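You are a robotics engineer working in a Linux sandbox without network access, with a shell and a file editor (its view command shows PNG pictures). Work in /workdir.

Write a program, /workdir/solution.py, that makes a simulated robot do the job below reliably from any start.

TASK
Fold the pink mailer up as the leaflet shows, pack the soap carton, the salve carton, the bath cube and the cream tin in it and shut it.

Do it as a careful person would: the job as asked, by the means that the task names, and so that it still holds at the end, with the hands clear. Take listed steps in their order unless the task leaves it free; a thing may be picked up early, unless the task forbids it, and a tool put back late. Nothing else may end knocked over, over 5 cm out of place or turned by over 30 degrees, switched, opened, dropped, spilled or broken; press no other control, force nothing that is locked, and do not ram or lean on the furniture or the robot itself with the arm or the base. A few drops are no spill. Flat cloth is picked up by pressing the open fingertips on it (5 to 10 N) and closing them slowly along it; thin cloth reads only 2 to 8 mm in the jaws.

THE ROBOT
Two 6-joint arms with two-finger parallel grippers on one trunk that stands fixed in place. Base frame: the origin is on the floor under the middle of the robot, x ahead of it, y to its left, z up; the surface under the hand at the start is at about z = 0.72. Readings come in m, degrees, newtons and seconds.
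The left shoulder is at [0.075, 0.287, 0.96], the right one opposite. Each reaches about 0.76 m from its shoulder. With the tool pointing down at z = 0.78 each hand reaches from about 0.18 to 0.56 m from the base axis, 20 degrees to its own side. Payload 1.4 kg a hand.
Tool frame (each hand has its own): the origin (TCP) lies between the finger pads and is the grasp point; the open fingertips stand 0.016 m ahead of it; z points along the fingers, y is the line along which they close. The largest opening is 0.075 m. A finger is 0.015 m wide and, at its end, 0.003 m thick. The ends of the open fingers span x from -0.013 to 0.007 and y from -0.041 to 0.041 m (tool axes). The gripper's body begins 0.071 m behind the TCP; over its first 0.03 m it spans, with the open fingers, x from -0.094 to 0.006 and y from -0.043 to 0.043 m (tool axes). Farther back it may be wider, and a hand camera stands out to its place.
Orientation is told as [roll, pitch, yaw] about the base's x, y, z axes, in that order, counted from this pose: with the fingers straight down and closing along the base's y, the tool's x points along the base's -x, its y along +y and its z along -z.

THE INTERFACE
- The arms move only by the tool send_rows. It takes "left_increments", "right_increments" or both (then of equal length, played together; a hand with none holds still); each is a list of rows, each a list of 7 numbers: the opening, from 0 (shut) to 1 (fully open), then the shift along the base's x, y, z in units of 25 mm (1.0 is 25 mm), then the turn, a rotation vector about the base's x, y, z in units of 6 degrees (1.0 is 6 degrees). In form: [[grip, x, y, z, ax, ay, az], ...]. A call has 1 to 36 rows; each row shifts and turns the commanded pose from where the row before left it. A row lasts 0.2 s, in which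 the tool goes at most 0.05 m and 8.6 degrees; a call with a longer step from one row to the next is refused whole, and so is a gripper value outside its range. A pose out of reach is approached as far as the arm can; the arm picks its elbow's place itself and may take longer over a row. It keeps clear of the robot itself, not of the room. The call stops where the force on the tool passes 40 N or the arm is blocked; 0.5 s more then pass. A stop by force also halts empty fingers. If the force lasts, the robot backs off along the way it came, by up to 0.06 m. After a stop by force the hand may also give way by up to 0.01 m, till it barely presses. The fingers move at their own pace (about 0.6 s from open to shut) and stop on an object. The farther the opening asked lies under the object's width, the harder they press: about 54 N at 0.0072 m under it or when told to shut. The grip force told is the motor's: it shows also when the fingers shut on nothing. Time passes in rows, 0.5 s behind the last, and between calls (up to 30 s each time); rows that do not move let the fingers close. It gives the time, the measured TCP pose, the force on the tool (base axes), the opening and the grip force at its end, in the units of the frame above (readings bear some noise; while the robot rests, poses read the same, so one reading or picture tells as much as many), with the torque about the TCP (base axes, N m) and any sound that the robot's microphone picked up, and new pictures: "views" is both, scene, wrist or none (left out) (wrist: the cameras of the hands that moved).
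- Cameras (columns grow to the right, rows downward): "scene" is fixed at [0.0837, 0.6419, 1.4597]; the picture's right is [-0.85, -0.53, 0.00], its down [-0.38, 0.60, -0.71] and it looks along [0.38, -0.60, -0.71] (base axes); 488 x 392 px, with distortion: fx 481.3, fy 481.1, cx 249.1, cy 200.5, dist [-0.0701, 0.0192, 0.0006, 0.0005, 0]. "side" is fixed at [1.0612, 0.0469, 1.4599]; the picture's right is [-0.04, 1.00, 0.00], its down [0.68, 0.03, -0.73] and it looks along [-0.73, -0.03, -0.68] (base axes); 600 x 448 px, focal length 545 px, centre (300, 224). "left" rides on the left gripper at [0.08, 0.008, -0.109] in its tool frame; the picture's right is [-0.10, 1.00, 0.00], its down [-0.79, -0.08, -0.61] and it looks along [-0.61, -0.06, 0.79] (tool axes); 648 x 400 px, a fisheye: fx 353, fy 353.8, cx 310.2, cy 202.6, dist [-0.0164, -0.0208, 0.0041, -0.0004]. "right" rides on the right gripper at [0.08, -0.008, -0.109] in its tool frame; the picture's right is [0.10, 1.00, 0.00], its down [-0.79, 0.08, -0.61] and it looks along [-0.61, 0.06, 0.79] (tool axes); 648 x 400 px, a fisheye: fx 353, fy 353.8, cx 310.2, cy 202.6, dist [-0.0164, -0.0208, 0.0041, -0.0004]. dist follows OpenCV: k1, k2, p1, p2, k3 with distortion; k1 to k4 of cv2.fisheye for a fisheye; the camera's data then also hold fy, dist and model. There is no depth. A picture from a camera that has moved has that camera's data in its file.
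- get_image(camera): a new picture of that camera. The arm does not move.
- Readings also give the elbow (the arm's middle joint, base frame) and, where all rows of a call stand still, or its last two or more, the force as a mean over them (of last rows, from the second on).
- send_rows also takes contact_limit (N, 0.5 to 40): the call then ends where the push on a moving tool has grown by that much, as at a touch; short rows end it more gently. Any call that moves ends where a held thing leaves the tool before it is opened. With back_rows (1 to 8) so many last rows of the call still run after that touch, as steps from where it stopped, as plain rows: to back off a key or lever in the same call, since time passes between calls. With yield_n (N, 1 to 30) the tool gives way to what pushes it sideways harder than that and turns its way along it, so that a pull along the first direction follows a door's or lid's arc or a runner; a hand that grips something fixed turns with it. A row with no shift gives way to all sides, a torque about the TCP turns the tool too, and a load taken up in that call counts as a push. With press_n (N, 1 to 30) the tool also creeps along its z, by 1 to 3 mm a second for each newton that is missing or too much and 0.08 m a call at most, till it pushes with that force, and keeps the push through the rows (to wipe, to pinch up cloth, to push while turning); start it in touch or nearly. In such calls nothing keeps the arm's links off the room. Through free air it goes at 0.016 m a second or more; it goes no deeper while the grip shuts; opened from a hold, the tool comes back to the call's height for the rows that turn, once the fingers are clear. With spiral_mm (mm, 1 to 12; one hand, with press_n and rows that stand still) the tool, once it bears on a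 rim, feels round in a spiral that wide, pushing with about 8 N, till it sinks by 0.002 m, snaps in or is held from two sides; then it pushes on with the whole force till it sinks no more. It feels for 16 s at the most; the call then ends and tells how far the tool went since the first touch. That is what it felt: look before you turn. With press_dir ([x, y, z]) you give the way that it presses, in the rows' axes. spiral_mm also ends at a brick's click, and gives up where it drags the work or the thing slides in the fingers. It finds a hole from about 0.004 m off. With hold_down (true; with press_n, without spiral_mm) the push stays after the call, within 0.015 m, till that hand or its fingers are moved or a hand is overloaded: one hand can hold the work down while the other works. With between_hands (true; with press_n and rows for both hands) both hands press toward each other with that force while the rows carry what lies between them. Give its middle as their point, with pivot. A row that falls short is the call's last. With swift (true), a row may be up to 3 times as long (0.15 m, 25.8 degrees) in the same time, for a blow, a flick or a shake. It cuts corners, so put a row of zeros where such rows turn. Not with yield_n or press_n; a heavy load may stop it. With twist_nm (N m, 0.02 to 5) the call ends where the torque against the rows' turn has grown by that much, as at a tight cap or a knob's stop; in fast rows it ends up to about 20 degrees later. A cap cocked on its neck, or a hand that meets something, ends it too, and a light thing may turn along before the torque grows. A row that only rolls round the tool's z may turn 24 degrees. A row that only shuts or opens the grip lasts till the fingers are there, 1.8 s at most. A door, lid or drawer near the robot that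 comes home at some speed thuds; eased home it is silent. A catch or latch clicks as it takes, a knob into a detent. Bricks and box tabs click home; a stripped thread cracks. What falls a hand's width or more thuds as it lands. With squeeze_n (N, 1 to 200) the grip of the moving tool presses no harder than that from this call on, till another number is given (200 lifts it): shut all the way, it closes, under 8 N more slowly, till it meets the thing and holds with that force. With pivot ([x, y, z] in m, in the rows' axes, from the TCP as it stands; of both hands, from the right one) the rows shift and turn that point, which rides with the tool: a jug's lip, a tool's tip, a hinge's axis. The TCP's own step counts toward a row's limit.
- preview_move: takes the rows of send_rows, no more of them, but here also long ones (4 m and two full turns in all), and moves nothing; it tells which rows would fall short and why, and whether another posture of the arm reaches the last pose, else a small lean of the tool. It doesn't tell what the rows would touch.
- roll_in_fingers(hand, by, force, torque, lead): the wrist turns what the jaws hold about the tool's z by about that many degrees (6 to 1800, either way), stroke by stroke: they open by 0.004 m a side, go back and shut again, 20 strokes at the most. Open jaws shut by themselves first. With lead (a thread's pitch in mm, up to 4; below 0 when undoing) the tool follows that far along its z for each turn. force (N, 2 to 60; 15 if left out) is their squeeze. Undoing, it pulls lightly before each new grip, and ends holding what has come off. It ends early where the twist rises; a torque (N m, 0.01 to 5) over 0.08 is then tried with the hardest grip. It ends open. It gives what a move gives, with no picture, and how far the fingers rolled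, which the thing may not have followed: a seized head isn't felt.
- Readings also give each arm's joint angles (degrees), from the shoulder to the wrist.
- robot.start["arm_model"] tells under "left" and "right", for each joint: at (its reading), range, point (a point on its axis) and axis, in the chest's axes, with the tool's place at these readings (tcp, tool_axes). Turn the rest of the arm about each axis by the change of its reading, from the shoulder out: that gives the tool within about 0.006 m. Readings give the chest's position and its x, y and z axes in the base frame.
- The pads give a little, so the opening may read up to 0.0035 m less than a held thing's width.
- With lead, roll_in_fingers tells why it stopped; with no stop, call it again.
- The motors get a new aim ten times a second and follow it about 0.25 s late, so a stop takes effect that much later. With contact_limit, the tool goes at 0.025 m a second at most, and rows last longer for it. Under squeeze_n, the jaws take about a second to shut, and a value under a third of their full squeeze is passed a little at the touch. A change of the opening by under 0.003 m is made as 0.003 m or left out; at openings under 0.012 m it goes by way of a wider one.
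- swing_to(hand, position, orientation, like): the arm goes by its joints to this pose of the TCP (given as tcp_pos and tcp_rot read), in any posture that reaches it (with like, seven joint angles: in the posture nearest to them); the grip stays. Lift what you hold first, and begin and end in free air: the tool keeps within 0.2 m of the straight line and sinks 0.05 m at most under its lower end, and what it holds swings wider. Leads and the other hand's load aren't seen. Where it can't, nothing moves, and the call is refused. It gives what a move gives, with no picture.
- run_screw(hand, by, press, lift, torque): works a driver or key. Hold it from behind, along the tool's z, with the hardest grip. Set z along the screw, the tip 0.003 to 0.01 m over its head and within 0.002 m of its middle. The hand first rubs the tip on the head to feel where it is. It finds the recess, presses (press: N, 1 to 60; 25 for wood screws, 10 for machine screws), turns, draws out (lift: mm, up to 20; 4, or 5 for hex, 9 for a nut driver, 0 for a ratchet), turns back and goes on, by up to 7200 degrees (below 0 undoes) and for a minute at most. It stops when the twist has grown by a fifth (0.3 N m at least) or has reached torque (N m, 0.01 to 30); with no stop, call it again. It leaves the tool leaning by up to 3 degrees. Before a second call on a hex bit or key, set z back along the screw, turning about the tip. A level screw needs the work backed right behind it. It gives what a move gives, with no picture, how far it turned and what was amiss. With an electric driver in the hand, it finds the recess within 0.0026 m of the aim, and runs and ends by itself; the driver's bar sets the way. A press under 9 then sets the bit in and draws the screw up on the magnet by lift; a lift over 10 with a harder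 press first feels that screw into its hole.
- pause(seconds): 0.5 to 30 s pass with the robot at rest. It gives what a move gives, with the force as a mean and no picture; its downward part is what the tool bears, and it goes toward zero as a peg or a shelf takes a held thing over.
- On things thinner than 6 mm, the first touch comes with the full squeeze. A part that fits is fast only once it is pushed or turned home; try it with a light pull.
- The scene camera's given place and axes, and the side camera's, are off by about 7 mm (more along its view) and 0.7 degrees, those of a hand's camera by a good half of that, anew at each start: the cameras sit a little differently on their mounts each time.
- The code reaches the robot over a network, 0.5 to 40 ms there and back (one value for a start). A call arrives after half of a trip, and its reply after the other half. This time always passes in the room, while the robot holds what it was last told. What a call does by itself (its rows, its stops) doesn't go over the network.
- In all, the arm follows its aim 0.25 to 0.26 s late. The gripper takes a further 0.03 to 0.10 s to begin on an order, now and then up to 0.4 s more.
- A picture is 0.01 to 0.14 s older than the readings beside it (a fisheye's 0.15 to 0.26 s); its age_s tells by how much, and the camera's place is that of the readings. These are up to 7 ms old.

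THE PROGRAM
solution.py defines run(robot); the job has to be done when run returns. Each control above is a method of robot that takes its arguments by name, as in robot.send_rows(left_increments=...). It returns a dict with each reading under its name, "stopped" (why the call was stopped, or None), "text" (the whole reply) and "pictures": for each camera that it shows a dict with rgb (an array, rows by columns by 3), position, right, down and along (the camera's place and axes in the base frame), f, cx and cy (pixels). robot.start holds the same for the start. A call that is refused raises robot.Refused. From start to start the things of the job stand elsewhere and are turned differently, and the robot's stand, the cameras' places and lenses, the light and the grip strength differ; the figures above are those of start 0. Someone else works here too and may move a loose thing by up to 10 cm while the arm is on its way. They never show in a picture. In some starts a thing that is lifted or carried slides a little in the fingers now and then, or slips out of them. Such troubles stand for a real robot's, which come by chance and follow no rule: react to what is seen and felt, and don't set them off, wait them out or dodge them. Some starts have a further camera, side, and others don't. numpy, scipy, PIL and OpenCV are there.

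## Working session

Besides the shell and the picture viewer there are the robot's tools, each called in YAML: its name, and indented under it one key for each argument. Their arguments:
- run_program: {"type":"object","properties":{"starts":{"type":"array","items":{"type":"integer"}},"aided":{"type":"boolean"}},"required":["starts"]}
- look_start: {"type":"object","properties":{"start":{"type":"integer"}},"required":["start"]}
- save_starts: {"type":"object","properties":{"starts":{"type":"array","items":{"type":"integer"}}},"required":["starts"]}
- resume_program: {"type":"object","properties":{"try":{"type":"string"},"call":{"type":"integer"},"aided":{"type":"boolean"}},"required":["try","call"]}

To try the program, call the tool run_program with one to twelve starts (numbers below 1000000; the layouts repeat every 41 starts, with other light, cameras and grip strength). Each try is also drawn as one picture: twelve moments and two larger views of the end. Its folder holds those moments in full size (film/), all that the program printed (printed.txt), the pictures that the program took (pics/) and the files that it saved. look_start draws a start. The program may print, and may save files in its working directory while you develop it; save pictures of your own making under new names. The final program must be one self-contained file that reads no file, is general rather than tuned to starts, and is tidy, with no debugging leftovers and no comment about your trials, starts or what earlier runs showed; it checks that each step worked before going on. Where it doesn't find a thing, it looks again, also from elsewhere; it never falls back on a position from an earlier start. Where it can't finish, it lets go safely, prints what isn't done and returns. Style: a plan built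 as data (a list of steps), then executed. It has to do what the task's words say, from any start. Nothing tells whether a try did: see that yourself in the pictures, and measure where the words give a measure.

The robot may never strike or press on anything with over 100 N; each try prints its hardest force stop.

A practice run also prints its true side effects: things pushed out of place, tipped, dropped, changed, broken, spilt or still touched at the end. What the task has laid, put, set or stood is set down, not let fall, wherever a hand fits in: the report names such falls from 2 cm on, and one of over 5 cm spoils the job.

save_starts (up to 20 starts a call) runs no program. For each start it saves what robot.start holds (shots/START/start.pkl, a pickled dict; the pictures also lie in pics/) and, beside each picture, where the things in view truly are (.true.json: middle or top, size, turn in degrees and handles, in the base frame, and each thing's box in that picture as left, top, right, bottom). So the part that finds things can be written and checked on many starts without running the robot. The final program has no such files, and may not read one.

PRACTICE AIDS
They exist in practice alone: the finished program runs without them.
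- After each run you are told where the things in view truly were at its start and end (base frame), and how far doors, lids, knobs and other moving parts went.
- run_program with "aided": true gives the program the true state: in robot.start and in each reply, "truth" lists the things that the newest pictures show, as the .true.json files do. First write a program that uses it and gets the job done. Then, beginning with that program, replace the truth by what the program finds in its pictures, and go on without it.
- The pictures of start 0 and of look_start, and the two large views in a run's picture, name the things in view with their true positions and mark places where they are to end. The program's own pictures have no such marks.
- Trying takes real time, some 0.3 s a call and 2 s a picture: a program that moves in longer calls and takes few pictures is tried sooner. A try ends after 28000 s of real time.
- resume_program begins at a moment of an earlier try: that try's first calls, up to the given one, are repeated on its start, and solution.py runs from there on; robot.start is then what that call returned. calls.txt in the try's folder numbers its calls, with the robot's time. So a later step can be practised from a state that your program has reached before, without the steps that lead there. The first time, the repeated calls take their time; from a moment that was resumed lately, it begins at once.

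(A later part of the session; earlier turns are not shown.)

```bash
cd /workdir/dev; cat job.py things.py
```

```text
from calib import *

# ---------------------------------------------------------------- the job's state, and looking at it


def tilted(yaw=0, out=0, back=0):
    """A hand that points down with its camera toward -y, turned by yaw, its top then leant toward +x and +y."""
    return turn([-back, out, 0]) @ turn(Z * (90 + yaw)) @ DOWN


def at(point, rotation, tip=(0, 0, 0)):
    """The hand's pose that brings one of its own points to a point."""
    return frame(rotation, np.asarray(point, float) - rotation @ np.asarray(tip, float))


def moved(pose, x=0, y=0, z=0):
    return frame(origin=(x, y, z)) @ pose


def drawn_back(pose, by):
    return pose @ frame(origin=-by * Z)


def load(*force):
    """A waypoint that only changes the push."""
    return None, None, force


def jaws(opening):
    """A waypoint that only changes the opening."""
    return None, opening


LID_ROOM = block((-150, 150), (-170, 200), (0, 215), step=25)


class Job:
    """The robot, and what it knows of the things on the table."""

    def __init__(self, robot):
        self.robot, self.body = robot, Body(robot)
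        self.fixed = {name: inverse(TABLE) @ camera_pose(picture)
                      for name, picture in robot.start['pictures'].items() if name not in HANDS}
        self.calibrated = False
        self.mailer, self.items, self.packed = None, {}, set()
        self.near, self.far, self.right, self.left = 100.0, 900.0, -650.0, 650.0
        self.keep_free = np.zeros((0, 2))
        self.watching = {}

    def require(self, condition, complaint):
        if not condition:
            raise Trouble(complaint)

    def move(self, paths, **options):
        for hand in paths:
            self.watching.pop(hand.name, None)
        return self.body.move(paths, **options)

    def pause(self, seconds):
        self.body.take(self.robot.pause(seconds=seconds))

    def obstacles(self, but=None):
        wall = block((self.far, self.far), (self.right, self.left), (0, 300), step=20)
        things = [self.mailer, *(item for name, item in self.items.items() if name != but)]
        return np.concatenate([wall + np.outer(wall[:, 2], X) / 5, *(thing.points for thing in things)])

    def travel(self, hand, pose, opening, speed=40.0, wait=0, but=None, held=None):
        way = self.body.find_way(hand, pose, held or opening, self.obstacles(but))
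        self.move({hand: [(step, opening, np.zeros(6)) for step in way]}, speed=speed, wait=wait)

    def view(self, camera, picture=None):
        picture = picture or self.robot.get_image(camera=camera)['pictures'][camera]
        hand = self.body.hands.get(camera)
        balls = np.concatenate([arm.shape(arm.pose, arm.width) for arm in self.body.hands.values() if arm is not hand])
        balls = balls[(balls[:, 3] > 0) | (np.arange(len(balls)) % 5 == 0)]
        if hand:
            doubt = np.array([1.2, 0.3]) * (1 + np.linalg.norm(hand.force[:3]) / 4) if self.calibrated else (30, 5)
            return View(picture, hand.pose @ hand.camera, doubt, balls, hand)
        return View(picture, self.fixed[camera], (0.7, 0.1) if self.calibrated else (7, 0.7), balls)

    def views(self, hands):
        return [self.view(camera) for camera in (*(hand.name for hand in hands), *self.fixed)]

    def watch_pose(self, hand):
        """A pose beside the mailer, clear of its lid's swing, from which the hand's camera sees much of it."""
        picture, centre = self.robot.start['pictures'][hand.name], self.mailer.pose[:3, 3]
        options = []
        for heading, far, height, lean in itertools.product((55, 70, 85, 100), (200, 240), (130, 170), (15, 25, 35)):
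            swing = turn(Z * hand.side * heading)
            pose = frame(swing @ turn(-Y * lean) @ DOWN, centre + swing @ [-far, 0, height])
            if hand.margin(pose) > 8:
                column, row = project(picture, pose @ hand.camera, self.mailer.points[::10]).T
                options.append((np.mean((row > 0) & (row < 200) & (column > 0) & (column < 648)) - far / 2000, pose))
        things = cKDTree(np.r_[self.obstacles(), carry(self.mailer.pose, LID_ROOM)])
        for _, pose in sorted(options, key=lambda option: -option[0]):
            if self.body.room(hand, pose, 0, things) > 22:
                return pose
        raise Trouble(f'there is no place for the {hand.name} hand to watch from')

    def stand_back(self, *hands):
        """Brings the hands to where they watch the mailer."""
        for hand in hands:
            then = self.watching.get(hand.name)
            if then is None or offset(then, self.mailer.pose, 200) > 20:
                self.travel(hand, self.watch_pose(hand), 0, wait=1)
                self.watching[hand.name] = self.mailer.pose

    def look(self, hands, loose=()):
        """Finds the mailer anew, with these creases taken as unknown. Gives how far it was off, and the views."""
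        views, before = self.views(hands), self.mailer
        found = follow(before, views, loose)[0]
        right, wrong = agreement(found, views)
        creeping = [crease for crease in ('front', 'back', 'lid') if before.angles[crease] > 8]
        self.mailer = before.changed(found.pose, {crease: found.angles[crease] for crease in (*loose, *creeping)})
        self.require(right > 4 * wrong + 2000, 'the mailer is not seen well')
        return offset(found.pose, before.pose), views

    def survey(self, loose=()):
        hands = list(self.body.hands.values())
        self.stand_back(*hands)
        return self.look(hands, loose)[1]

    def on_mat(self, margin=0):
        x, y = GROUND[..., 0], GROUND[..., 1]
        return (x > self.near + margin) & (x < self.far - margin) & (y > self.right + margin) & (y < self.left - margin)

    def find_items(self, views, names):
        """Looks for these items all over the table; gives the names of those that do not show."""
        found = {name: find_item(Thing(name, FORMS[name], np.eye(4)), views, self.on_mat(-30)) for name in names}
        self.items.update({name: item for name, item in found.items() if item})
        return [name for name, item in found.items() if not item]

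    def seek_items(self, names):
        """Looks for these items from above either side of the table till all are found."""
        missing = self.find_items(self.views([]), names)
        for aside, ahead in ((300, 330), (420, 400), (220, 400), (380, 280)):
            for hand in self.body.hands.values() if missing else ():
                with contextlib.suppress(Trouble):
                    self.travel(hand, frame(turn(-Y * 20) @ DOWN, (ahead, -hand.side * aside, 150)), OPEN, wait=1)
                    missing = self.find_items([self.view(hand.name)], missing)
        self.require(not missing, f'the {" and the ".join(missing)} cannot be found')

    def calibration_poses(self, hand, draw):
        """Poses of many kinds from which the hand's camera sees a good part of the flat blank."""
        picture, centre = self.robot.start['pictures'][hand.name], self.mailer.pose[:3, 3]
        things = cKDTree(self.obstacles())
        for _ in range(4000):
            rotation = turn([hand.side * draw.uniform(-15, 55), draw.uniform(-35, 15), 0]) @ turn(
                Z * hand.side * draw.uniform(-70, 110)) @ DOWN
            pose = frame(rotation, centre + draw.uniform([-120, -50, 65], [100, 200, 170]) * [1, -hand.side, 1])
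            if hand.margin(pose) > 8 and pose[0, 3] < centre[0] + 100:
                column, row = project(picture, pose @ hand.camera, carry(self.mailer.pose, BLANK.rim)).T
                seen = (row > 0) & (row < 240) & (column > 0) & (column < 648)
                if seen.mean() > 0.5 and np.ptp(BLANK.rim[seen, 0]) > 300 and self.body.room(hand, pose, OPEN, things) > 55:
                    yield pose

    def get_bearings(self):
        """Finds the blank, works out the errors of arms and cameras from pictures of it, and maps the table."""
        hands, stiff = list(self.body.hands.values()), np.r_[30, 30, 10, np.full(len(BLANK.creases), 0.01)]
        self.calibrated = False
        views = self.views(hands)
        self.mailer = fit(search(Thing('mailer', BLANK, np.eye(4)), views, range(-180, 180, 5)), views, stiff, WIDE)[0]
        self.far = self.mailer.pose[0, 3] + 290
        shots, draw = [], np.random.default_rng(0)

        def note(view, camera):
            located = locate_camera(view, self.mailer)
            if located:
                shots.append((camera, view, view.hand.joints if view.hand else view.pose, *located))

        for view, camera in zip(views, (*HANDS, *self.fixed)):
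            note(view, camera)
        for hand, other in (hands, hands[::-1]):
            self.stand_back(other)
            for pose in itertools.islice(self.calibration_poses(hand, draw), 22):
                if sum(shot[0] == hand.name for shot in shots) < 11:
                    with contextlib.suppress(Trouble):
                        self.travel(hand, pose, OPEN, wait=1)
                        note(self.view(hand.name), hand.name)
        self.stand_back(*hands)
        for camera in (*HANDS, *self.fixed):
            note(self.view(camera), camera)
        self.require(all(sum(shot[0] == name for shot in shots) > 5 for name in HANDS), 'the blank is not seen well')
        motion, miss = calibrate(hands, [(view.hand, *rest) for _, view, *rest in shots])
        for hand in hands:
            hand.goal = hand.pose_at(hand.wanted)
        self.mailer = self.mailer.changed(motion @ self.mailer.pose)
        self.require(miss < 1.2, 'the pictures of the blank do not agree')
        located = {}
        for camera, view, _, pose, _ in shots:
            view.pose, view.doubt = motion @ pose, (1.2, 0.3)
            located[camera] = view.pose
        self.fixed = {camera: located[camera] for camera in self.fixed if camera in located}
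        self.calibrated = True
        views = [shot[1] for shot in shots]
        self.near, self.far, self.right, self.left = map_table(views, self.mailer)
        missing = self.find_items(views, GOODS)
        if missing:
            self.seek_items(missing)

    def let_go(self):
        """Takes all push off, opens the fingers a little and draws the hands back from whatever they touch."""
        for hand in self.body.hands.values():
            if hand.name not in self.watching:
                opening = min(OPEN, hand.width + 16)
                with contextlib.suppress(Trouble):
                    self.move({hand: [(hand.pose, None, np.zeros(6)), jaws(opening)]}, wait=2, squeeze_n=200)
                for pose in (moved(drawn_back(hand.goal, 55), z=10), moved(hand.goal, z=55), drawn_back(hand.goal, 30)):
                    with contextlib.suppress(Trouble):
                        self.move({hand: [pose]}, speed=10, wait=1)
                        break


class Side:
    """One hand at its side of the mailer. Poses are given as for the right side and are mirrored for the left."""

    def __init__(self, job, name):
        self.job, self.name, self.hand = job, name, job.body.hands[name]
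        self.mirror, self.mirror_tool = np.diag([self.hand.side, 1, 1, 1]), np.diag([1, self.hand.side, 1, 1])

    @property
    def other(self):
        return Side(self.job, HANDS[self.name == 'left'])

    @property
    def axes(self):
        return (self.job.mailer.pose @ self.mirror)[:3, :3]

    @property
    def here(self):
        return self.mirror @ inverse(self.job.mailer.pose) @ self.hand.goal @ self.mirror_tool

    def world(self, pose):
        return self.job.mailer.pose @ self.mirror @ pose @ self.mirror_tool

    def crease(self, name):
        return name if name in BLANK.creases else f'{self.name} {name}'

    def angle(self, name):
        return self.job.mailer.angles[self.crease(name)]

    def expect(self, angles):
        self.job.mailer = self.job.mailer.changed(angles={self.crease(name): angle for name, angle in angles.items()})

    def go(self, *waypoints, **options):
        """Moves through waypoints: poses, or (pose, opening, push) with None for what stays."""
        path = []
        for point in waypoints:
            pose, opening, force = ((point if isinstance(point, tuple) else (point,)) + (None, None))[:3]
            if force is not None:
                force = (np.r_[force, np.zeros(6)][:6].reshape(2, 3) @ self.axes.T * [[1], [self.hand.side]]).ravel()
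            path.append((None if pose is None else self.world(pose), opening, force))
        return self.job.move({self.hand: path}, **options)

    def approach(self, pose, opening, confirm=False):
        """Travels to a pose by a clear way. With confirm it then makes sure that the mailer is still in its place."""
        self.job.travel(self.hand, self.world(pose), opening, wait=int(confirm))
        if confirm:
            before = self.job.mailer
            self.job.require(self.job.look([self.hand])[0] < 12, 'the mailer has moved')
            self.job.mailer = self.job.mailer.changed(blend(before.pose, self.job.mailer.pose, 0.5))

    def track(self, poses, most=9.0, within=5.0):
        """Goes from pose to pose and pushes as much harder as it takes to get there."""
        force = self.axes.T @ self.hand.force[:3]
        for pose in poses:
            for _ in range(3):
                self.go((pose, None, force), speed=7)
                force = force + 0.9 * self.axes.T @ self.hand.lacking()
                force *= min(1, most / (np.linalg.norm(force) + 1e-9))
                if np.linalg.norm((self.hand.pose - self.hand.goal)[:3, 3]) < within:
                    break


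def thinned(points):
    return 10.0 * np.unique(np.round(points / 10), axis=0)


class Rehearsal(Job):
    """A stand-in for the job that only notes, in the mailer's frame, the poses that actions take and the room they need."""

    def __init__(self, job):
        self.__dict__.update(job.__dict__)
        self.body = copy.copy(job.body)
        self.body.hands = {name: copy.copy(hand) for name, hand in job.body.hands.items()}
        self.poses, self.room = [], np.zeros((0, 3))

    def move(self, paths, **options):
        room = [self.room, carry(inverse(self.mailer.pose), self.mailer.points)]
        for hand, path in paths.items():
            for pose, opening, _ in path:
                hand.width = hand.opening = hand.opening if opening is None else opening
                if pose is not None:
                    hand.goal, local = pose, inverse(self.mailer.pose) @ pose
                    self.poses.append((hand, local, hand.opening))
                    balls = hand_shape(2 * round(hand.opening / 2), hand.side)
                    room += [carry(local, balls[:, :3]) + np.outer(balls[:, 3], way) for way in (X, -X, Y, -Y, -Z)]
        self.room = thinned(np.concatenate(room))
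        return {}

    def travel(self, hand, pose, opening, **options):
        self.move({hand: [(pose, opening, None)]})

    def look(self, hands, loose=()):
        return 0, []

    def skip(self, *_):
        pass

    require = stand_back = survey = pause = skip

    def slack(self, stance, floor=0.0):
        """What is to spare, roughly in degrees, with the mailer at that pose; the count ends once it is under floor."""
        room = carry(stance, self.room)
        least = min((stance[0, 3] - self.near + 20) / 3, (self.far - (room[:, 0] - room[:, 2] / 5).max()) / 3)
        for index, (hand, local, opening) in enumerate(self.poses):
            pose = stance @ local
            least = min(least, hand.margin(pose), (pose[0, 3] - self.near + 42) / 3 if pose[2, 3] < 12 else 99)
            if least >= floor and pose[0, 3] < 420:
                least = min(least, trunk_gap(hand.shape(pose, opening)) / 1.5)
            if least < floor:
                self.poses.insert(0, self.poses.pop(index))
                break
        return least

    def footprint(self, stance):
        return carry(stance, self.room[self.room[:, 2] < 40])[:, :2]
from geo import *

# ---------------------------------------------------------------- the things
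# The mailer's frame: the origin is on the table under the middle of the bottom,
# x points to its right side, y to its back, z up.

CARD = 2.7


def mirrored(half):
    return half + [(-x, y) for x, y in reversed(half) if x]


def arc(x, y, radius, begin, end, count=5):
    return [(x + radius * math.cos(a), y + radius * math.sin(a)) for a in np.radians(np.linspace(begin, end, count))]


def die_cut():
    """Panels as name: (parent, point of the crease, its axis, outline in the flat blank)."""
    panels = {
        'bottom': (None, (0, 0), Z, mirrored([(98.3, -54), (98.3, 54)])),
        'front': ('bottom', (0, -54), -X, mirrored(arc(0, -112, 11, 90, 0) + [(95, -112), (95, -54)])),
        'back': ('bottom', (0, 54), X, mirrored([(95, 54), (95, 111.7)])),
        'lid': ('back', (0, 111.7), X, mirrored([(87, 111.7), (87, 216.2)])),
        'tuck': ('lid', (0, 216.2), X, mirrored([(82, 216.2)] + arc(64, 249.3, 18, 0, 90))),
    }
    ear = [(95, 57), (145, 57), (145, 96), (120, 110), (95, 110)]
    wing = [(87, 115), (103, 119), (118, 131), (130, 147.5), (136, 161), (136, 192), (87, 211)]
    inner = [(163, 51), (219.7, 50), (219.7, 39), (222.3, 37), (222.3, 20), (219.7, 18)]
    inner += [(x, -y) for x, y in reversed(inner)]
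    for side, s in (('right ', 1), ('left ', -1)):
        def own(points, sy=1):
            return [(s * x, sy * y) for x, y in points]
        panels.update({
            side + 'front ear': ('front', (s * 95, 0), -s * Y, own(ear, -1)),
            side + 'back ear': ('back', (s * 95, 0), -s * Y, own(ear)),
            side + 'outer': ('bottom', (s * 98.3, 0), -s * Y,
                             own([(98.3, -55.3), (156.3, -55.3), (156.3, 55.3), (98.3, 55.3)])),
            side + 'top': (side + 'outer', (s * 156.3, 0), -s * Y, own([(156.3, -51), (163, -51), (163, 51), (156.3, 51)])),
            side + 'inner': (side + 'top', (s * 163, 0), -s * Y, own(inner)),
            side + 'wing': ('lid', (s * 87, 0), -s * Y, own(wing)),
        })
    return panels


def round_about(outline, step):
    """Evenly spaced points along an outline, and its direction at each."""
    corners, points, along = np.array(outline, float), [], []
    for a, b in zip(corners, np.roll(corners, -1, 0)):
        count = max(1, round(np.linalg.norm(b - a) / step))
        points += [a + (b - a) * index / count for index in range(count)]
        along += [(b - a) / count] * count
    return np.array(points), np.array(along)


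def lifted(points, height):
    return np.c_[points, np.full(len(points), height)]


class Form:
    """Hinged slabs of one thickness, with points on their rims, round their faces and all over them."""

    def __init__(self, parts, thickness):
        self.parts, self.thickness = parts, thickness
        rims, self.faces, clouds = [], [], []
        for index, (_, _, _, outline) in enumerate(parts.values()):
            ring, along = round_about(outline, 5.0)
            for height in (0, thickness):
                rims.append(np.c_[lifted(ring + along / 2, height), lifted(unit(along), 0),
                                  lifted(np.full(len(ring), thickness - 2 * height), index)])
            layers = np.linspace(0, thickness, 3 + int(thickness / 2))
            self.faces += [(index, lifted(round_about(outline, 12.0)[0], height)) for height in layers]
            rims += [np.array([[*corner, height, *Z, 0, index]]) for corner in outline for height in layers[2:-2:2]]
            contour = np.array(outline, np.float32)
            inner = [(x, y) for x in np.arange(ring[:, 0].min() + 3, ring[:, 0].max(), 7.0)
                     for y in np.arange(ring[:, 1].min() + 3, ring[:, 1].max(), 7.0)
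                     if cv2.pointPolygonTest(contour, (x, y), False) > 0]
            clouds.append(lifted(lifted(np.r_[inner, ring], thickness - CARD / 2), index))
        rims, clouds = np.concatenate(rims), np.concatenate(clouds)
        self.rim, self.along, self.across, self.rim_part = rims[:, :3], rims[:, 3:6], rims[:, 6], rims[:, 7].astype(int)
        self.cloud, self.cloud_part = clouds[:, :3], clouds[:, 3].astype(int)
        self.loops = np.concatenate([loop for _, loop in self.faces])
        self.loop_part = np.concatenate([[index] * len(loop) for index, loop in self.faces])
        self.loop_ends = np.cumsum([len(loop) for _, loop in self.faces])[:-1]
        self.creases = list(parts)[1:]
        self.carries = np.array([[crease in self.line(name) for crease in self.creases] for name in parts], bool)

    def line(self, name):
        """A part and all that it hangs on."""
        return [name] + self.line(self.parts[name][0]) if name else []

    def poses(self, angles):
        """The motion of each part out of the flat form."""
        poses = {}
        for name, (parent, point, axis, _) in self.parts.items():
            poses[name] = poses[parent] @ about((*point, CARD / 2), axis * angles.get(name, 0)) if parent else np.eye(4)
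        return poses


BLANK = Form(die_cut(), CARD)


def solid(length, width, height):
    """A block, or with no width a round tin."""
    outline = mirrored([(length / 2, -width / 2), (length / 2, width / 2)]) if width else arc(0, 0, length / 2, 15, 360, 24)
    return Form({'body': (None, (0, 0), Z, outline)}, height)


def on_table(x, y, yaw, z=0.0):
    return frame(turn(Z * yaw), (x, y, z))


def yaw_of(pose):
    return math.degrees(math.atan2(pose[1, 0], pose[0, 0]))


class Thing:
    """Where a thing is thought to be, and how far its creases are bent."""

    def __init__(self, name, form, pose, angles=None):
        self.name, self.form, self.pose = name, form, pose
        self.angles = dict.fromkeys(form.creases, 0.0) | (angles or {})

    def changed(self, pose=None, angles=None):
        return Thing(self.name, self.form, self.pose if pose is None else pose, self.angles | (angles or {}))

    def part_poses(self):
        return self.pose @ np.array(list(self.form.poses(self.angles).values()))

    def place(self, points, parts):
        poses = self.part_poses[parts]
        return np.einsum('nij,nj->ni', poses[:, :3, :3], points) + poses[:, :3, 3]

    def points(self):
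        return self.place(self.form.cloud, self.form.cloud_part)
```

```bash
cd /workdir/dev; cat plan.py harness.py an.py build.py dry.py
```

```text
from folds import *

# ---------------------------------------------------------------- the goods
# For each: its width between the fingers, the turn after which it is the same again, its
# place in the mailer, how far before its middle it is taken and the hand's lean.

Packing = collections.namedtuple('Packing', 'width period x y ahead lean')
PACKING = {
    'soap carton': Packing(42, 180, -43, 4, 4, 28),
    'salve carton': Packing(22, 180, -1, 4, 4, 28),
    'bath cube': Packing(36, 90, 39, 23, 5, 37),
    'cream tin': Packing(44, 15, 42, -19, -2, 22),
}


def grasp(name):
    """The hand's pose in the frame of an item that lies as it will in the mailer."""
    return at((0, -PACKING[name].ahead, 7.5), tilted(0, 0, -PACKING[name].lean))


def radius(name):
    return math.hypot(*SIZES[name][:2]) / 2


def best_grasp(job, hand, item):
    """The slack and the pose of the best way for this hand to take the item."""
    things, opening = cKDTree(job.obstacles(but=item.name)), PACKING[item.name].width + 16
    options = []
    for angle in range(90, 450, PACKING[item.name].period):
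        pose = item.pose @ on_table(0, 0, angle) @ grasp(item.name)
        slack = min(hand.margin(pose), hand.margin(moved(pose, z=45)), 30)
        if slack > 0:
            shape = hand.shape(pose, opening)
            slack = min(slack, trunk_gap(shape) / 1.5, 3 * (things.query(shape[:, :3])[0] - shape[:, 3]).min())
        options.append((slack, pose))
    return max(options, key=lambda option: option[0])


def pick_up(job, hand, name):
    """Goes over the item, looks again where it is and takes it."""
    width = PACKING[name].width
    for _ in range(4):
        before = job.items[name]
        job.travel(hand, moved(best_grasp(job, hand, before)[1], z=45), width + 16, wait=1)
        views = job.views([hand])
        found = (find_item(before, views[:1], near(before.pose[:3, 3], 20))
                 or find_item(before, views, near(before.pose[:3, 3], 140) & job.on_mat(-40)))
        if not found:
            job.seek_items([name])
            continue
        job.items[name] = found
        slack, pose = best_grasp(job, hand, found)
        if offset(hand.goal, moved(pose, z=45), 30) < 14:
            job.require(slack > 1, f'the {name} cannot be taken where it lies')
            job.move({hand: [moved(pose, z=28), pose]}, speed=8, wait=1)
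            job.move({hand: [(moved(pose, z=-0.2), 0)]}, wait=5, squeeze_n=9)
            job.require(abs(hand.width - width + 1) < 4.5, f'the {name} is not in the fingers')
            return
    raise Trouble(f'the {name} is not where it was seen')


def put_down(job, hand, name, pose):
    job.move({hand: [(moved(pose, z=6), None, None), (pose, None, np.r_[-Z, 0, 0, 0])]}, speed=6, wait=1)
    job.move({hand: [(moved(pose, z=0.2), PACKING[name].width + 4, np.zeros(6))]}, wait=2, squeeze_n=200)
    job.move({hand: [(moved(pose, z=25), None, None)]}, speed=10)


def in_the_way(job, points):
    spots = cKDTree(points)
    return [name for name, item in job.items.items()
            if name not in job.packed and spots.query(item.pose[:2, 3])[0] < radius(name) + 12]


def set_aside(job, name, points):
    """Slides an item, just clear of the table, to the nearest spot where it will not be in the way."""
    hand = job.body.left if job.items[name].pose[1, 3] > job.mailer.pose[1, 3] else job.body.right
    item, taken = job.items[name], cKDTree(np.r_[points, job.keep_free])
    others = np.array([other.pose[:2, 3] for other in job.items.values() if other is not item])
    spots = GROUND[::3, ::3][job.on_mat(radius(name))[::3, ::3]]
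    spots = spots[(taken.query(spots)[0] > radius(name) + 22) & (cdist(spots, others).min(1) > 90)]
    spots = spots[np.argsort(np.linalg.norm(spots - item.pose[:2, 3], axis=1))]

    def placed(spot, by):
        return item.changed(on_table(*spot, yaw_of(item.pose) + by))

    goals = (placed(spot, by) for spot in spots[:300] for by in (0, 30, -30))
    goal = next((goal for goal in goals if hand.margin(goal.pose @ inverse(item.pose) @ best_grasp(job, hand, item)[1]) > 10
                 and best_grasp(job, hand, goal)[0] > 10), None)
    job.require(goal, f'there is no room to set the {name} aside')
    pick_up(job, hand, name)
    begin, end = hand.goal, goal.pose @ inverse(job.items[name].pose) @ hand.goal
    height = 8 if cdist(np.linspace(begin[:2, 3], end[:2, 3], 20), others).min() > 75 else 30
    job.move({hand: [moved(begin, z=height), moved(end, z=height)]}, speed=12)
    job.items[name] = goal
    put_down(job, hand, name, end)
    job.move({hand: [moved(end, z=45)]})


def make_room(job, points):
    """Sets aside what lies among these points, beginning with what is easiest to take."""
    for name in sorted(in_the_way(job, points), key=lambda name: -max(
            best_grasp(job, hand, job.items[name])[0] for hand in job.body.hands.values())):
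        set_aside(job, name, points)


def pack(side, name):
    """Takes an item from the table and sets it down at its place in the mailer."""
    job, hand, packing = side.job, side.hand, PACKING[name]
    place = on_table(packing.x, packing.y, 0, CARD)
    above = moved(place @ grasp(name), y=-12, z=68)
    if isinstance(job, Rehearsal):
        job.move({hand: [(job.mailer.pose @ pose, packing.width, None) for pose in (above, place @ grasp(name))]})
        return
    job.stand_back(side.other.hand)
    pick_up(job, hand, name)
    job.move({hand: [moved(hand.goal, z=32)]}, speed=10)
    job.travel(hand, job.mailer.pose @ above, 0, speed=25, wait=1, but=name, held=packing.width)
    job.require(hand.width > packing.width - 6, f'the {name} has slipped out')
    job.look([hand])
    job.move({hand: [job.mailer.pose @ above, job.mailer.pose @ moved(place @ grasp(name), z=25)]}, speed=8)
    put_down(job, hand, name, job.mailer.pose @ place @ grasp(name))
    job.move({hand: [(job.mailer.pose @ above, packing.width + 4)]}, speed=12, wait=1)
    job.items[name] = job.items[name].changed(job.mailer.pose @ place @ on_table(0, 0, 90))
    job.packed.add(name)


# ---------------------------------------------------------------- placing the mailer


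def handles(side, poses):
    """Poses, best first, in which the hand can lead the mailer through these poses of its own."""
    job, hand = side.job, side.hand
    if side.angle('outer') > 70:
        return [at((95, -12, 39), tilted(0, 0, -28))]
    spots = [(65, 0), (65, 30)]
    spots += [(135, 0), (135, -25), (135, 25)] if side.angle('outer') < 8 else []
    spots += [(65, 150), (110, 170)] if side.angle('back') < 8 else []
    card, options = cKDTree(job.mailer.points), []
    balls = hand_shape(0, hand.side)
    far = np.linalg.norm(balls[:, :3], axis=1)
    for (x, y), yaw, out, back in itertools.product(spots, (-90, -60, -30, 0, 30, 60, 90), (0, 18), (0, -15, -30)):
        local = at((x, y, 3), tilted(yaw, out, back))
        along = [pose @ inverse(job.mailer.pose) @ side.world(local) for pose in poses]
        slack = min(20, *map(hand.margin, along), *(pose[0, 3] - job.near + 32 for pose in along))
        if slack > 3:
            clear = (card.query(carry(along[0], balls[:, :3]))[0] - 1.5 - balls[:, 3]) / np.clip(far / 80, 0.25, 1)
            slack = min(slack, clear[far > 14].min(), *(trunk_gap(hand.shape(pose, 0)) - 10 for pose in along))
        if slack > 3:
            options.append((slack + x / 15 - abs(y) / 50, local))
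    return [local for _, local in sorted(options, key=lambda option: -option[0])]


def lead(job, goal):
    """Moves the hands that bear on the mailer as if they took it along to the goal, with the pull that this needs."""
    paths, begin = {}, job.mailer.pose
    for hand in job.body.hands.values():
        way = [blend(begin, goal, part) @ inverse(begin) @ hand.goal for part in np.linspace(0, 1, 7)]
        pulls = [np.r_[(b - a)[:2, 3] * 2.6 / max(0.7, np.linalg.norm((b - a)[:2, 3])), -7, 0, 0, 0] for a, b in zip(way, way[1:])]
        paths[hand] = [(None, None, pulls[0])] + [(pose, None, pull) for pose, pull in zip(way[1:], pulls)]
    job.move(paths, speed=9, wait=1)
    job.mailer = job.mailer.changed(blend(begin, goal, 0.9))


def drag(job, stance):
    """Leads the mailer with both hands to the stance, or as far toward it as they can."""
    sides, begin = [Side(job, name) for name in HANDS], job.mailer.pose

    def apart(pair):
        return all(gap(*(side.hand.shape(pose @ inverse(begin) @ side.world(local), 0)
                         for side, local in zip(sides, pair))) > 20 for pose in poses)

    for share in (1, 0.6, 0.3):
        goal = blend(begin, stance, share)
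        poses = [blend(begin, goal, part) for part in (0, 0.55, 1.1)]
        pair = next(filter(apart, itertools.product(*(handles(side, poses)[:12] for side in sides))), None)
        if pair:
            break
    job.require(pair, 'the mailer cannot be moved to where it is needed')
    for side, local in zip(sides, pair):
        if side.angle('outer') > 70:
            clasp(side)
        else:
            side.approach(moved(local, z=28), 0, confirm=side is sides[1])
    down = np.r_[-7 * Z, 0, 0, 0]
    job.move({side.hand: [side.world(local), (None, None, down)] for side, local in zip(sides, pair)}, speed=9)
    with contextlib.suppress(Trouble):
        for _ in range(4):
            lead(job, goal)
            job.look([side.hand for side in sides])
            if offset(job.mailer.pose, goal) < 5:
                break
    job.move({side.hand: [(moved(side.hand.goal, *(side.hand.pose - side.hand.goal)[:2, 3]), None, down)] for side in sides})
    for side in sides:
        (unclasp if side.angle('outer') > 70 else lift_off)(side)


def swept(mailer, stance):
    flat = carry(inverse(mailer.pose), mailer.points[mailer.points[:, 2] < 40])
    return np.concatenate([carry(blend(mailer.pose, stance, part), thinned(flat))[:, :2] for part in np.linspace(0, 1, 9)])


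def rehearse(job, steps):
    rehearsal = Rehearsal(job)
    for step in steps:
        step.action(Side(rehearsal, step.side), *step.arguments)
    return rehearsal


def choose_stance(job, rehearsal):
    """The worth and the pose of the best place for the mailer: easy to reach, near, and with few items in the way."""
    best, here = (-99, None), job.mailer.pose
    for spread in ((120, 140, 48), (20, 24, 6), (8, 8, 2)):
        middle = best[1] or (390, 0, -90)
        for place in itertools.product(*(np.linspace(m - s, m + s, 9 if best[1] is None else 5) for m, s in zip(middle, spread))):
            cost = np.linalg.norm(place[:2] - here[:2, 3]) / 120 + abs(wrap(place[2] - yaw_of(here))) / 30
            worth = min(12, rehearsal.slack(on_table(*place), max(-12, best[0] + cost))) - cost
            if worth > best[0]:
                best = max(best, (worth - 0.8 * len(in_the_way(job, rehearsal.footprint(on_table(*place)))), place))
    return best[0], on_table(*best[1])


def take_stance(job, rehearsal, stance, wanted):
    """Moves the mailer to the stance unless what was rehearsed can be done where it is, and clears the room for that."""
    wanted = min(wanted, rehearsal.slack(stance) - 2)
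    for less in (0, 1, 2, 3):
        if rehearsal.slack(job.mailer.pose) >= max(1.5, wanted - less):
            break
        make_room(job, swept(job.mailer, stance))
        drag(job, stance)
        job.survey()
    job.require(rehearsal.slack(job.mailer.pose) > 1, 'the mailer does not lie where the hands can work on it')
    make_room(job, rehearsal.footprint(job.mailer.pose))


# ---------------------------------------------------------------- the plan

Step = collections.namedtuple('Step', 'title side action arguments bends')
Stage = collections.namedtuple('Stage', 'stance steps')
ATTEMPTS = 4


def stage_options(job):
    """The stages of the job in their order, each as the ways to do it; a way is a list of steps."""
    def wall(name):
        return [[Step(f'raise the {name} wall', side, raise_wall, (name,),
                      {name: (52, 110), f'{side} {name} ear': (-60, 130), f'{side} wing': (-90, 180)})] for side in HANDS]

    def hand_for(name):
        return 'left' if job.items[name].pose[1, 3] > job.mailer.pose[1, 3] else 'right'

    tray = [Step(f'fold the {side} ears in', side, fold_ears, (),
                 {f'{side} back ear': (40, 180), f'{side} front ear': (40, 180)}) for side in HANDS]
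    tray += [Step(f'lift the end of the {side} side', side, start_side_wall, (), {f'{side} inner': (6, 60)}) for side in HANDS]
    tray += [Step(f'fold the {side} side wall', side, fold_side, (), {f'{side} outer': (78, 110)}) for side in HANDS[::-1]]
    goods = [Step(f'pack the {name}', hand_for(name), pack, (name,), {}) for name in GOODS]
    lid = [Step('shut the lid', 'right', shut_lid, (), {'lid': (84, 100)})]
    return [wall('back'), wall('front'), [tray + goods + lid]]


def make_plan(job):
    """Chooses for each stage the way to do it and the mailer's place."""
    plan, state = [], Rehearsal(job)
    for ways in stage_options(job):
        rehearsals = [rehearse(state, steps) for steps in ways]
        (_, stance), steps, rehearsal = max(zip((choose_stance(state, each) for each in rehearsals), ways, rehearsals),
                                            key=lambda option: option[0][0])
        job.keep_free = np.r_[job.keep_free, swept(state.mailer, stance), rehearsal.footprint(stance)]
        state.mailer = rehearsal.mailer.changed(stance)
        plan.append(Stage(stance, steps))
    return plan


def carry_out(job, stage, step):
    """Does a step and looks whether it worked, again and again if need be."""
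    for _ in range(ATTEMPTS):
        try:
            first = step is stage.steps[0]
            take_stance(job, rehearse(job, stage.steps if first else [step]), stage.stance, 7 if first else 3)
            step.action(Side(job, step.side), *step.arguments)
            job.survey(list(step.bends))
            for crease, (low, high) in step.bends.items():
                job.require(low <= job.mailer.angles[crease] <= high,
                            f'the {crease} is at {job.mailer.angles[crease]:.0f} degrees')
            return
        except (Trouble, job.robot.Refused) as trouble:
            print(f'{step.title}: {trouble}')
            job.let_go()
            with contextlib.suppress(Trouble):
                job.survey(list(step.bends))
    raise Trouble(f'could not {step.title}')


def prepare(job):
    """Finds the things and makes the plan, as a list of (stage, step)."""
    for _ in range(ATTEMPTS):
        try:
            job.get_bearings()
            return [(stage, step) for stage in make_plan(job) for step in stage.steps]
        except (Trouble, job.robot.Refused) as trouble:
            print(f'look round: {trouble}')
            job.let_go()
    raise Trouble('could not find the mailer and the goods')


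def run(robot):
    job, left = Job(robot), None
    try:
        left = prepare(job)
        while left:
            carry_out(job, *left[0])
            left.pop(0)
    except Trouble as trouble:
        job.let_go()
        print(f'Stopped: {trouble}. Not done: {", ".join(step.title for _, step in left) if left else "anything"}.')
# development harness: logs, saves states, resumes
import plan as P, job as J
from plan import *
import pickle,time,os,traceback,sys
np.set_printoptions(precision=1,suppress=True,linewidth=190)
def tname(k):
    k=k[12:];return k.replace('wall top','top').replace('lid wing','wing').replace(' flap','').replace(' wall','')
def short(k): return ''.join(w[0].upper() for w in k.split()[:-1])+k.split()[-1]
G=np.eye(4)
def tpose(t): return G@on_table(t['centre'][0]*1000,t['centre'][1]*1000,t['yaw'])
def diff(a,b): return np.r_[(a-b)[:2,3],wrap(yaw_of(a)-yaw_of(b),90)]
def xy(a): return np.r_[a[:2,3],yaw_of(a)].round()
class Spy:
    def __init__(s,robot,n=0,drop=()):
        s.robot,s.n,s.truth,s.fresh,s.Refused,s.drop=robot,n,{},{},robot.Refused,drop
        s.start=dict(robot.start);s.start['pictures']={k:v for k,v in robot.start.get('pictures',{}).items() if k not in drop}
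        s.t=robot.start.get('t',0);s.note(robot.start);s.log=[];s.job=None;s.pics=0
    def note(s,r):
        s.t=r.get('t',s.t)
        for t in r.get('truth') or []: s.truth[t['name']]=t;s.fresh[t['name']]=s.n
    peek=0;shown={}
    def send_rows(s,**k):
        call=s.__getattr__('send_rows');keys=[x for x in k if x.endswith('_increments')];n=len(k[keys[0]])
        where=[x.name for x in traceback.extract_stack()]
        if not s.peek or 'travel' in where or not any(w in where for w in s.within): return call(**k)
        heard=None
        for a in range(0,n,s.peek):
            r=call(**dict(k,**{x:k[x][a:a+s.peek] for x in keys}));heard=r.get('heard') or heard
            o=f"    {s.n} {s.log[-1]['where'].split('/')[-1]} {min(n,a+s.peek)}/{n}"
            s.get_image(camera=s.cam);m=s.truth.get('pink mailer');M=s.job.mailer.pose
            for x in keys:
                h=copy.copy(s.job.body.hands[x.split('_')[0]]);h.read(r);mi=np.diag([h.side,1,1,1])
                o+=f" {h.name[0]} {(mi@inverse(M)@h.pose)[:3,3]} w {h.width:.1f}"+(f" N {r[h.name+'_grasp_force']:.0f}" if r[h.name+'_grasp_force']>2 else '')
            if m:
                D=inverse(M)@tpose(m);D=np.r_[D[:2,3],yaw_of(D)]
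                if np.abs(D-s.shown.get('box',0)).max()>1.5: o+=f' BOX {D.round()}';s.shown['box']=D
                if m['tilt']>1: o+=f" tilt {m['tilt']}"
            ch={c:v for c,v in s.angles().items() if abs(v-s.shown.get(c,0))>=2};s.shown.update(ch)
            print(o,*[f'{short(c)} {v:.0f}' for c,v in ch.items()])
            if r['stopped']: break
        return dict(r,heard=heard) if heard else r
    def __getattr__(s,name):
        def call(**k):
            r=getattr(s.robot,name)(**k);s.n+=1;s.note(r);s.pics+=len(r.get('pictures',{}))
            f=[x for x in traceback.extract_stack() if x.filename.endswith(('folds.py','plan.py'))]
            where='/'.join(f'{x.name}:{x.lineno}' for x in f[-2:])
            s.log.append(dict({a:b for a,b in r.items() if a not in('pictures','text')},n=s.n,call=name,where=where,args=k,
                M=s.job.mailer and s.job.mailer.pose,goal={h.name:(h.goal,h.force,h.aim,h.wanted,h.way,h.opening) for h in s.job.body.hands.values()},A=s.job.mailer and s.job.mailer.angles))
            for x in r:
                if not x.startswith(('left','right','chest')) and x not in ('t','text','truth','pictures') and r[x]: print(f'   !! {s.n} {where} {x}: {r[x]}')
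            return r
        return call
    def angles(s): return {tname(k):t['now'] for k,t in s.truth.items() if 'now' in t}
def pack_view(v):
    p=dict(v.picture);p['rgb']=cv2.imencode('.png',p['rgb'])[1].tobytes();return dict(picture=p,pose=v.pose,doubt=v.doubt,balls=v.balls,hand=v.hand and v.hand.name)
def unpack_view(d):
    p=dict(d['picture']);p['rgb']=cv2.imdecode(np.frombuffer(p['rgb'],np.uint8),1);return View(p,d['pose'],d['doubt'],d['balls'],d['hand'])
def lite(t): return t and (t.name,t.pose,t.angles)
def heavy(t): return t and Thing(t[0],FORMS.get(t[0],BLANK),t[1],t[2])
def state_of(job):
    d=dict(job.__dict__);d.pop('robot');b=copy.copy(job.body);b.robot=None;b.reply=None;d['body']=b
    d['mailer']=lite(job.mailer);d['items']={k:lite(v) for k,v in job.items.items()};return d
def job_of(d,robot):
    job=Job.__new__(Job);job.__dict__.update(d);job.robot=job.body.robot=robot
    job.mailer=heavy(d['mailer']);job.items={k:heavy(v) for k,v in d['items'].items()};return job
def instrument(spy):
    os.makedirs('looks',exist_ok=True);last={}
    init=View.__init__
    def vinit(s,picture,pose,doubt,balls=(),hand=None): init(s,picture,pose,doubt,balls,hand);s.balls=balls
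    View.__init__=vinit
    views0=Job.views;seen={}
    def views(s,hands): seen['v']=views0(s,hands);return seen['v']
    Job.views=views
    look0=Job.look
    def look(s,hands,loose=(),*a,**k):
        before=s.mailer;t0=time.process_time()
        try: return look0(s,hands,loose,*a,**k)
        finally:
            A=spy.angles();m=spy.truth.get('pink mailer')
            pickle.dump(dict(views=[pack_view(v) for v in seen['v']],before=lite(before),after=lite(s.mailer),loose=loose,truth=spy.truth,G=G),open(f'looks/{spy.n:04d}.pkl','wb'))
            o=f'  {spy.n} look {"".join(h.name[0] for h in hands)} at {xy(s.mailer.pose)} moved {diff(s.mailer.pose,before.pose)}'
            if m: o+=f' ERR {diff(s.mailer.pose,tpose(m))}'+(f' tilt {m["tilt"]}' if m['tilt']>1 else '')
            o+=''.join(f' {short(c)} {s.mailer.angles[c]:.0f}'+(f'({A[c]:.0f})' if c in A else '') for c in loose)
            ch={c:a for c,a in A.items() if abs(a-last.get(c,0))>=5 and c not in loose};last.update(ch);last.update({c:A[c] for c in loose if c in A})
            if ch: o+=' |'+''.join(f' {short(c)} {a:.0f}~{s.mailer.angles[c]:.0f}' for c,a in ch.items())
            print(o)
    Job.look=look
    def loud(name):
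        f=getattr(P,name)
        def g(job,*a,**k):
            print(f'  {spy.n} {name}',*[xy(x) if np.shape(x)==(4,4) else getattr(x,'name',x) for x in a if np.ndim(x)==0 or np.shape(x)==(4,4)])
            try: return f(job,*a,**k)
            finally:
                if name=='pick_up':
                    t=spy.truth.get(a[1]);print('    item',xy(job.items[a[1]].pose),t and diff(job.items[a[1]].pose,tpose(t)),'w',round(a[0].width,1))
        setattr(P,name,g)
    for n in ('drag','set_aside','pick_up'): loud(n)
def session(resume=None,stop=None,drop=(),hook=None,peek=0,within=(),cam='side',attempts=None):
    """resume=(run folder prefix, step index); stop=last step index"""
    def run(robot):
        import glob
        t0=time.time();index=0;plan=None;real=sys.stdout;sys.stdout=open('out.txt','w',buffering=1)
        if resume:
            S=pickle.load(open(f'/workdir/runs/{resume[0]}/state_{resume[1]:02d}.pkl','rb'))
            spy=Spy(robot,S['n'],drop);spy.truth=S['truth'];G[:]=S.get('G',G);job=job_of(S['job'],spy);index=resume[1]
            spy.start['pictures']=S['lenses'];spy.job=job;instrument(spy)
            plan=rebuild(job,S['plan'])
        else:
            spy=Spy(robot,0,drop);job=Job(spy);spy.job=job;instrument(spy)
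        spy.peek,spy.within,spy.cam=peek,within,cam
        if attempts: P.ATTEMPTS=attempts
        try:
            if not resume:
                plan=prepare(job);m=spy.truth.get('pink mailer')
                print('bearings',spy.n,round(spy.t),xy(job.mailer.pose),m and diff(job.mailer.pose,tpose(m)),'table',job.near,job.far,job.right,job.left,list(job.fixed))
                if m: G[:]=job.mailer.pose@inverse(tpose(m))
                print('  items',*[f'{xy(i.pose)}'+(f'{diff(i.pose,tpose(spy.truth[k]))}' if k in spy.truth else '') for k,i in job.items.items()])
                print('  plan',*[f'{xy(st.stance)} {st.steps[0].side}' for st,sp in plan if sp is st.steps[0]])
            if hook: return hook(job,plan,spy)
            while index<len(plan) and (stop is None or index<=stop):
                save(job,spy,plan,index)
                print(f'[{index}] call {spy.n} t {spy.t:.0f} real {time.time()-t0:.0f}: {plan[index][1].title} ({plan[index][1].side})')
                carry_out(job,*plan[index]);index+=1
            save(job,spy,plan,index)
        except Trouble as e: print('STOPPED',e);job.let_go()
        except Exception: traceback.print_exc(file=sys.stdout)
        finally:
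            pickle.dump(spy.log,open('log.pkl','wb'));print(f'end [{index}] call {spy.n} t {spy.t:.0f} real {time.time()-t0:.0f} cpu {time.process_time():.0f} pics {spy.pics}')
            sys.stdout=real;print(*[l for l in open('out.txt') if not l.startswith((' ','[','bear'))][-6:],sep='')
    return run
def save(job,spy,plan,index):
    lenses={k:{a:b for a,b in p.items() if a!='rgb'} for k,p in spy.start['pictures'].items()}
    pickle.dump(dict(job=state_of(job),n=spy.n,G=G,truth=spy.truth,lenses=lenses,plan=[(st.stance,sp.title,sp.side) for st,sp in plan]),open(f'state_{index:02d}.pkl','wb'))
def rebuild(job,saved):
    out=[];k=0
    for ways in stage_options(job):
        steps=next((w for w in ways if w[0].side==saved[k][2]),ways[0]);st=Stage(saved[k][0],steps);out+=[(st,s) for s in steps];k+=len(steps)
    return out
# analysis helpers
from harness import *
import harness as H,glob
def run_dir(n,s): return glob.glob(f'/workdir/runs/{n:03d}_start{s}')[0]
def load_log(n,s): return pickle.load(open(run_dir(n,s)+'/log.pkl','rb'))
def load_state(n,s,i):
    S=pickle.load(open(run_dir(n,s)+f'/state_{i:02d}.pkl','rb'));H.G[:]=S['G']
    class R: start={'pictures':S['lenses']};Refused=RuntimeError
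    return job_of(S['job'],R),S
def local(job,e,name,M=None):
    h=job.body.hands[name];h.read(e);M=e['M'] if M is None else M;m=np.diag([h.side,1,1,1])
    return m@inverse(M)@h.pose@np.diag([1,h.side,1,1]),m@inverse(M)@e['goal'][name][0]@np.diag([1,h.side,1,1])
def trace(n,s,a,b,i=0):
    job,S=load_state(n,s,i)
    for e in load_log(n,s):
        if a<=e['n']<=b and e['call']=='send_rows':
            o=f"{e['n']} {e['where'].split('/')[-1]}"
            for name in HANDS:
                if name+'_increments' in e['args']:
                    p,g=local(job,e,name);o+=f" {name[0]} {p[:3,3]} off {(p-g)[:3,3]} w {e[name+'_grip_width']*1000:.1f}"
            print(o)
PARTS=list(BLANK.parts)
def label(hand,opening,i):
    n=len(hand_shape(2*round(float(opening)/2),hand.side));hs=hand_shape(2*round(float(opening)/2),hand.side)
    if i>=n: return ['upper','fore','wrist','yoke','link'][sum(int(i-n>=k) for k in (8,17,18,19))]
    return str(hs[i].round().astype(int).tolist())
def clearances(hand,pose,opening,thing,skip=(),top=3,arm=True):
    if arm: s=hand.shape(pose,opening)
    else: hs=hand_shape(2*round(float(opening)/2),hand.side);s=np.c_[carry(pose,hs[:,:3]),hs[:,3]]
    out=[((s[:,2]-s[:,3]).min(),'table',label(hand,opening,(s[:,2]-s[:,3]).argmin()))]
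    for k,name in enumerate(PARTS):
        if name in skip: continue
        d=cKDTree(thing.points[BLANK.cloud_part==k]).query(s[:,:3])[0]-s[:,3]-1.4;out.append((d.min(),short(name),label(hand,opening,d.argmin())))
    return ' '.join(f'{b}:{a:.0f}{c}' for a,b,c in sorted(out)[:top])
# concatenates the modules into one file
import re,sys
order='geo kin body things sight calib job folds plan'.split()
imports=[];parts=[]
for m in order:
    L=[]
    for line in open(f'/workdir/dev/{m}.py').read().splitlines():
        if re.match(r'from (%s) import \*'%'|'.join(order),line): continue
        if re.match(r'(import|from) \S+',line): imports.append(line) if line not in imports else 0;continue
        L.append(line)
    parts.append('\n'.join(L).strip('\n'))
std=sorted(i for i in imports if i.split()[1] in 'collections contextlib copy functools itertools math'.split())
rest=[i for i in imports if i not in std];rest=sorted(i for i in rest if i.startswith('import'))+sorted(i for i in rest if i.startswith('from'))
head='"""Folds the pink mailer, packs the four goods in it and shuts it."""\n'
text=head+'\n'.join(std)+'\n\n'+'\n'.join(rest)+'\n\n'+'\n\n\n'.join(parts)+'\n'
open(sys.argv[1] if len(sys.argv)>1 else '/workdir/solution.py','w').write(text)
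print(len(text.splitlines()),'lines')
# offline run with a perfect robot and no vision
import harness as H
from harness import *
import glob,json,body as Bd
def truth_of(s):
    T={}
    for f in glob.glob(f'/workdir/shots/{s}/pics/*.true.json'):
        for t in json.load(open(f))['things']: T[t['name']]=t
    return T
class Fake:
    class Refused(Exception): pass
    def __init__(s,start): s.start=start;s.t=0;s.n=0;s.pics=0
    def send_rows(s,**k):
        s.t+=0.5+0.2*len(k.get('left_increments') or k['right_increments']);s.n+=1;return dict(stopped=None,heard='click')
    def pause(s,seconds): s.t+=seconds
def take(s,r):
    for h in s.hands.values(): h.joints=h.wanted;h.width=h.opening
Body.take=take
def views(s,hands): s.robot.pics+=len(hands)+2;return []
Job.views=views
def look(s,hands,loose=(),*a,**k): s.views(hands);return 0,[]
Job.look=look
req=Job.require
def require(s,c,m):
    if not any(w in m for w in ('fingers','close','folded','slipped','come up','degrees')): req(s,c,m)
Job.require=require
P.find_item=lambda item,*a:item
def start(s):
    d=pickle.load(open(f'/workdir/shots/{s}/start.pkl','rb'));T=truth_of(s);job=Job(Fake(d))
    job.mailer=Thing('mailer',BLANK,tpose(T['pink mailer']));job.calibrated=True
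    job.items={k:Thing(k,FORMS[k],tpose(T[k])) for k in GOODS}
    views=[View(p,inverse(TABLE)@camera_pose(p),(1,1)) for k,p in d['pictures'].items() if k in('scene','side')]
    near,far,job.right,job.left=map_table(views,job.mailer);job.near=round(near/50)*50.;job.far=job.near+430
    return job
def dry(s,verbose=False):
    t0=time.time();job=start(s);out=[];m0=xy(job.mailer.pose)
    keep={}
    for n in ('drag','set_aside'):
        keep[n]=getattr(P,n)
        setattr(P,n,(lambda n:lambda job,*a:(out.append('D' if n=='drag' else 'A'+a[0][:2]),keep[n](job,*a))[1])(n))
    P.ATTEMPTS=1;P.print=lambda *a:out.append('!!'+str(a[0]))
    try:
        job.stand_back(*job.body.hands.values())
        plan=[(st,sp) for st in make_plan(job) for sp in st.steps]
        out+=[f'{xy(st.stance)}{st.steps[0].side[0]}' for st,sp in plan if sp is st.steps[0]]
        for i,(st,sp) in enumerate(plan):
            out.append(str(i));carry_out(job,st,sp)
    except Trouble as e: out.append('STOP '+str(e))
    except Exception: out.append(traceback.format_exc())
    for n in keep: setattr(P,n,keep[n])
    print(s,m0,job.near,*out,f'| t {job.robot.t:.0f} n {job.robot.n} p {job.robot.pics} cpu {time.time()-t0:.0f}',flush=True)
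    return job
if __name__=='__main__':
    for s in sys.argv[1:]: dry(int(s))
```

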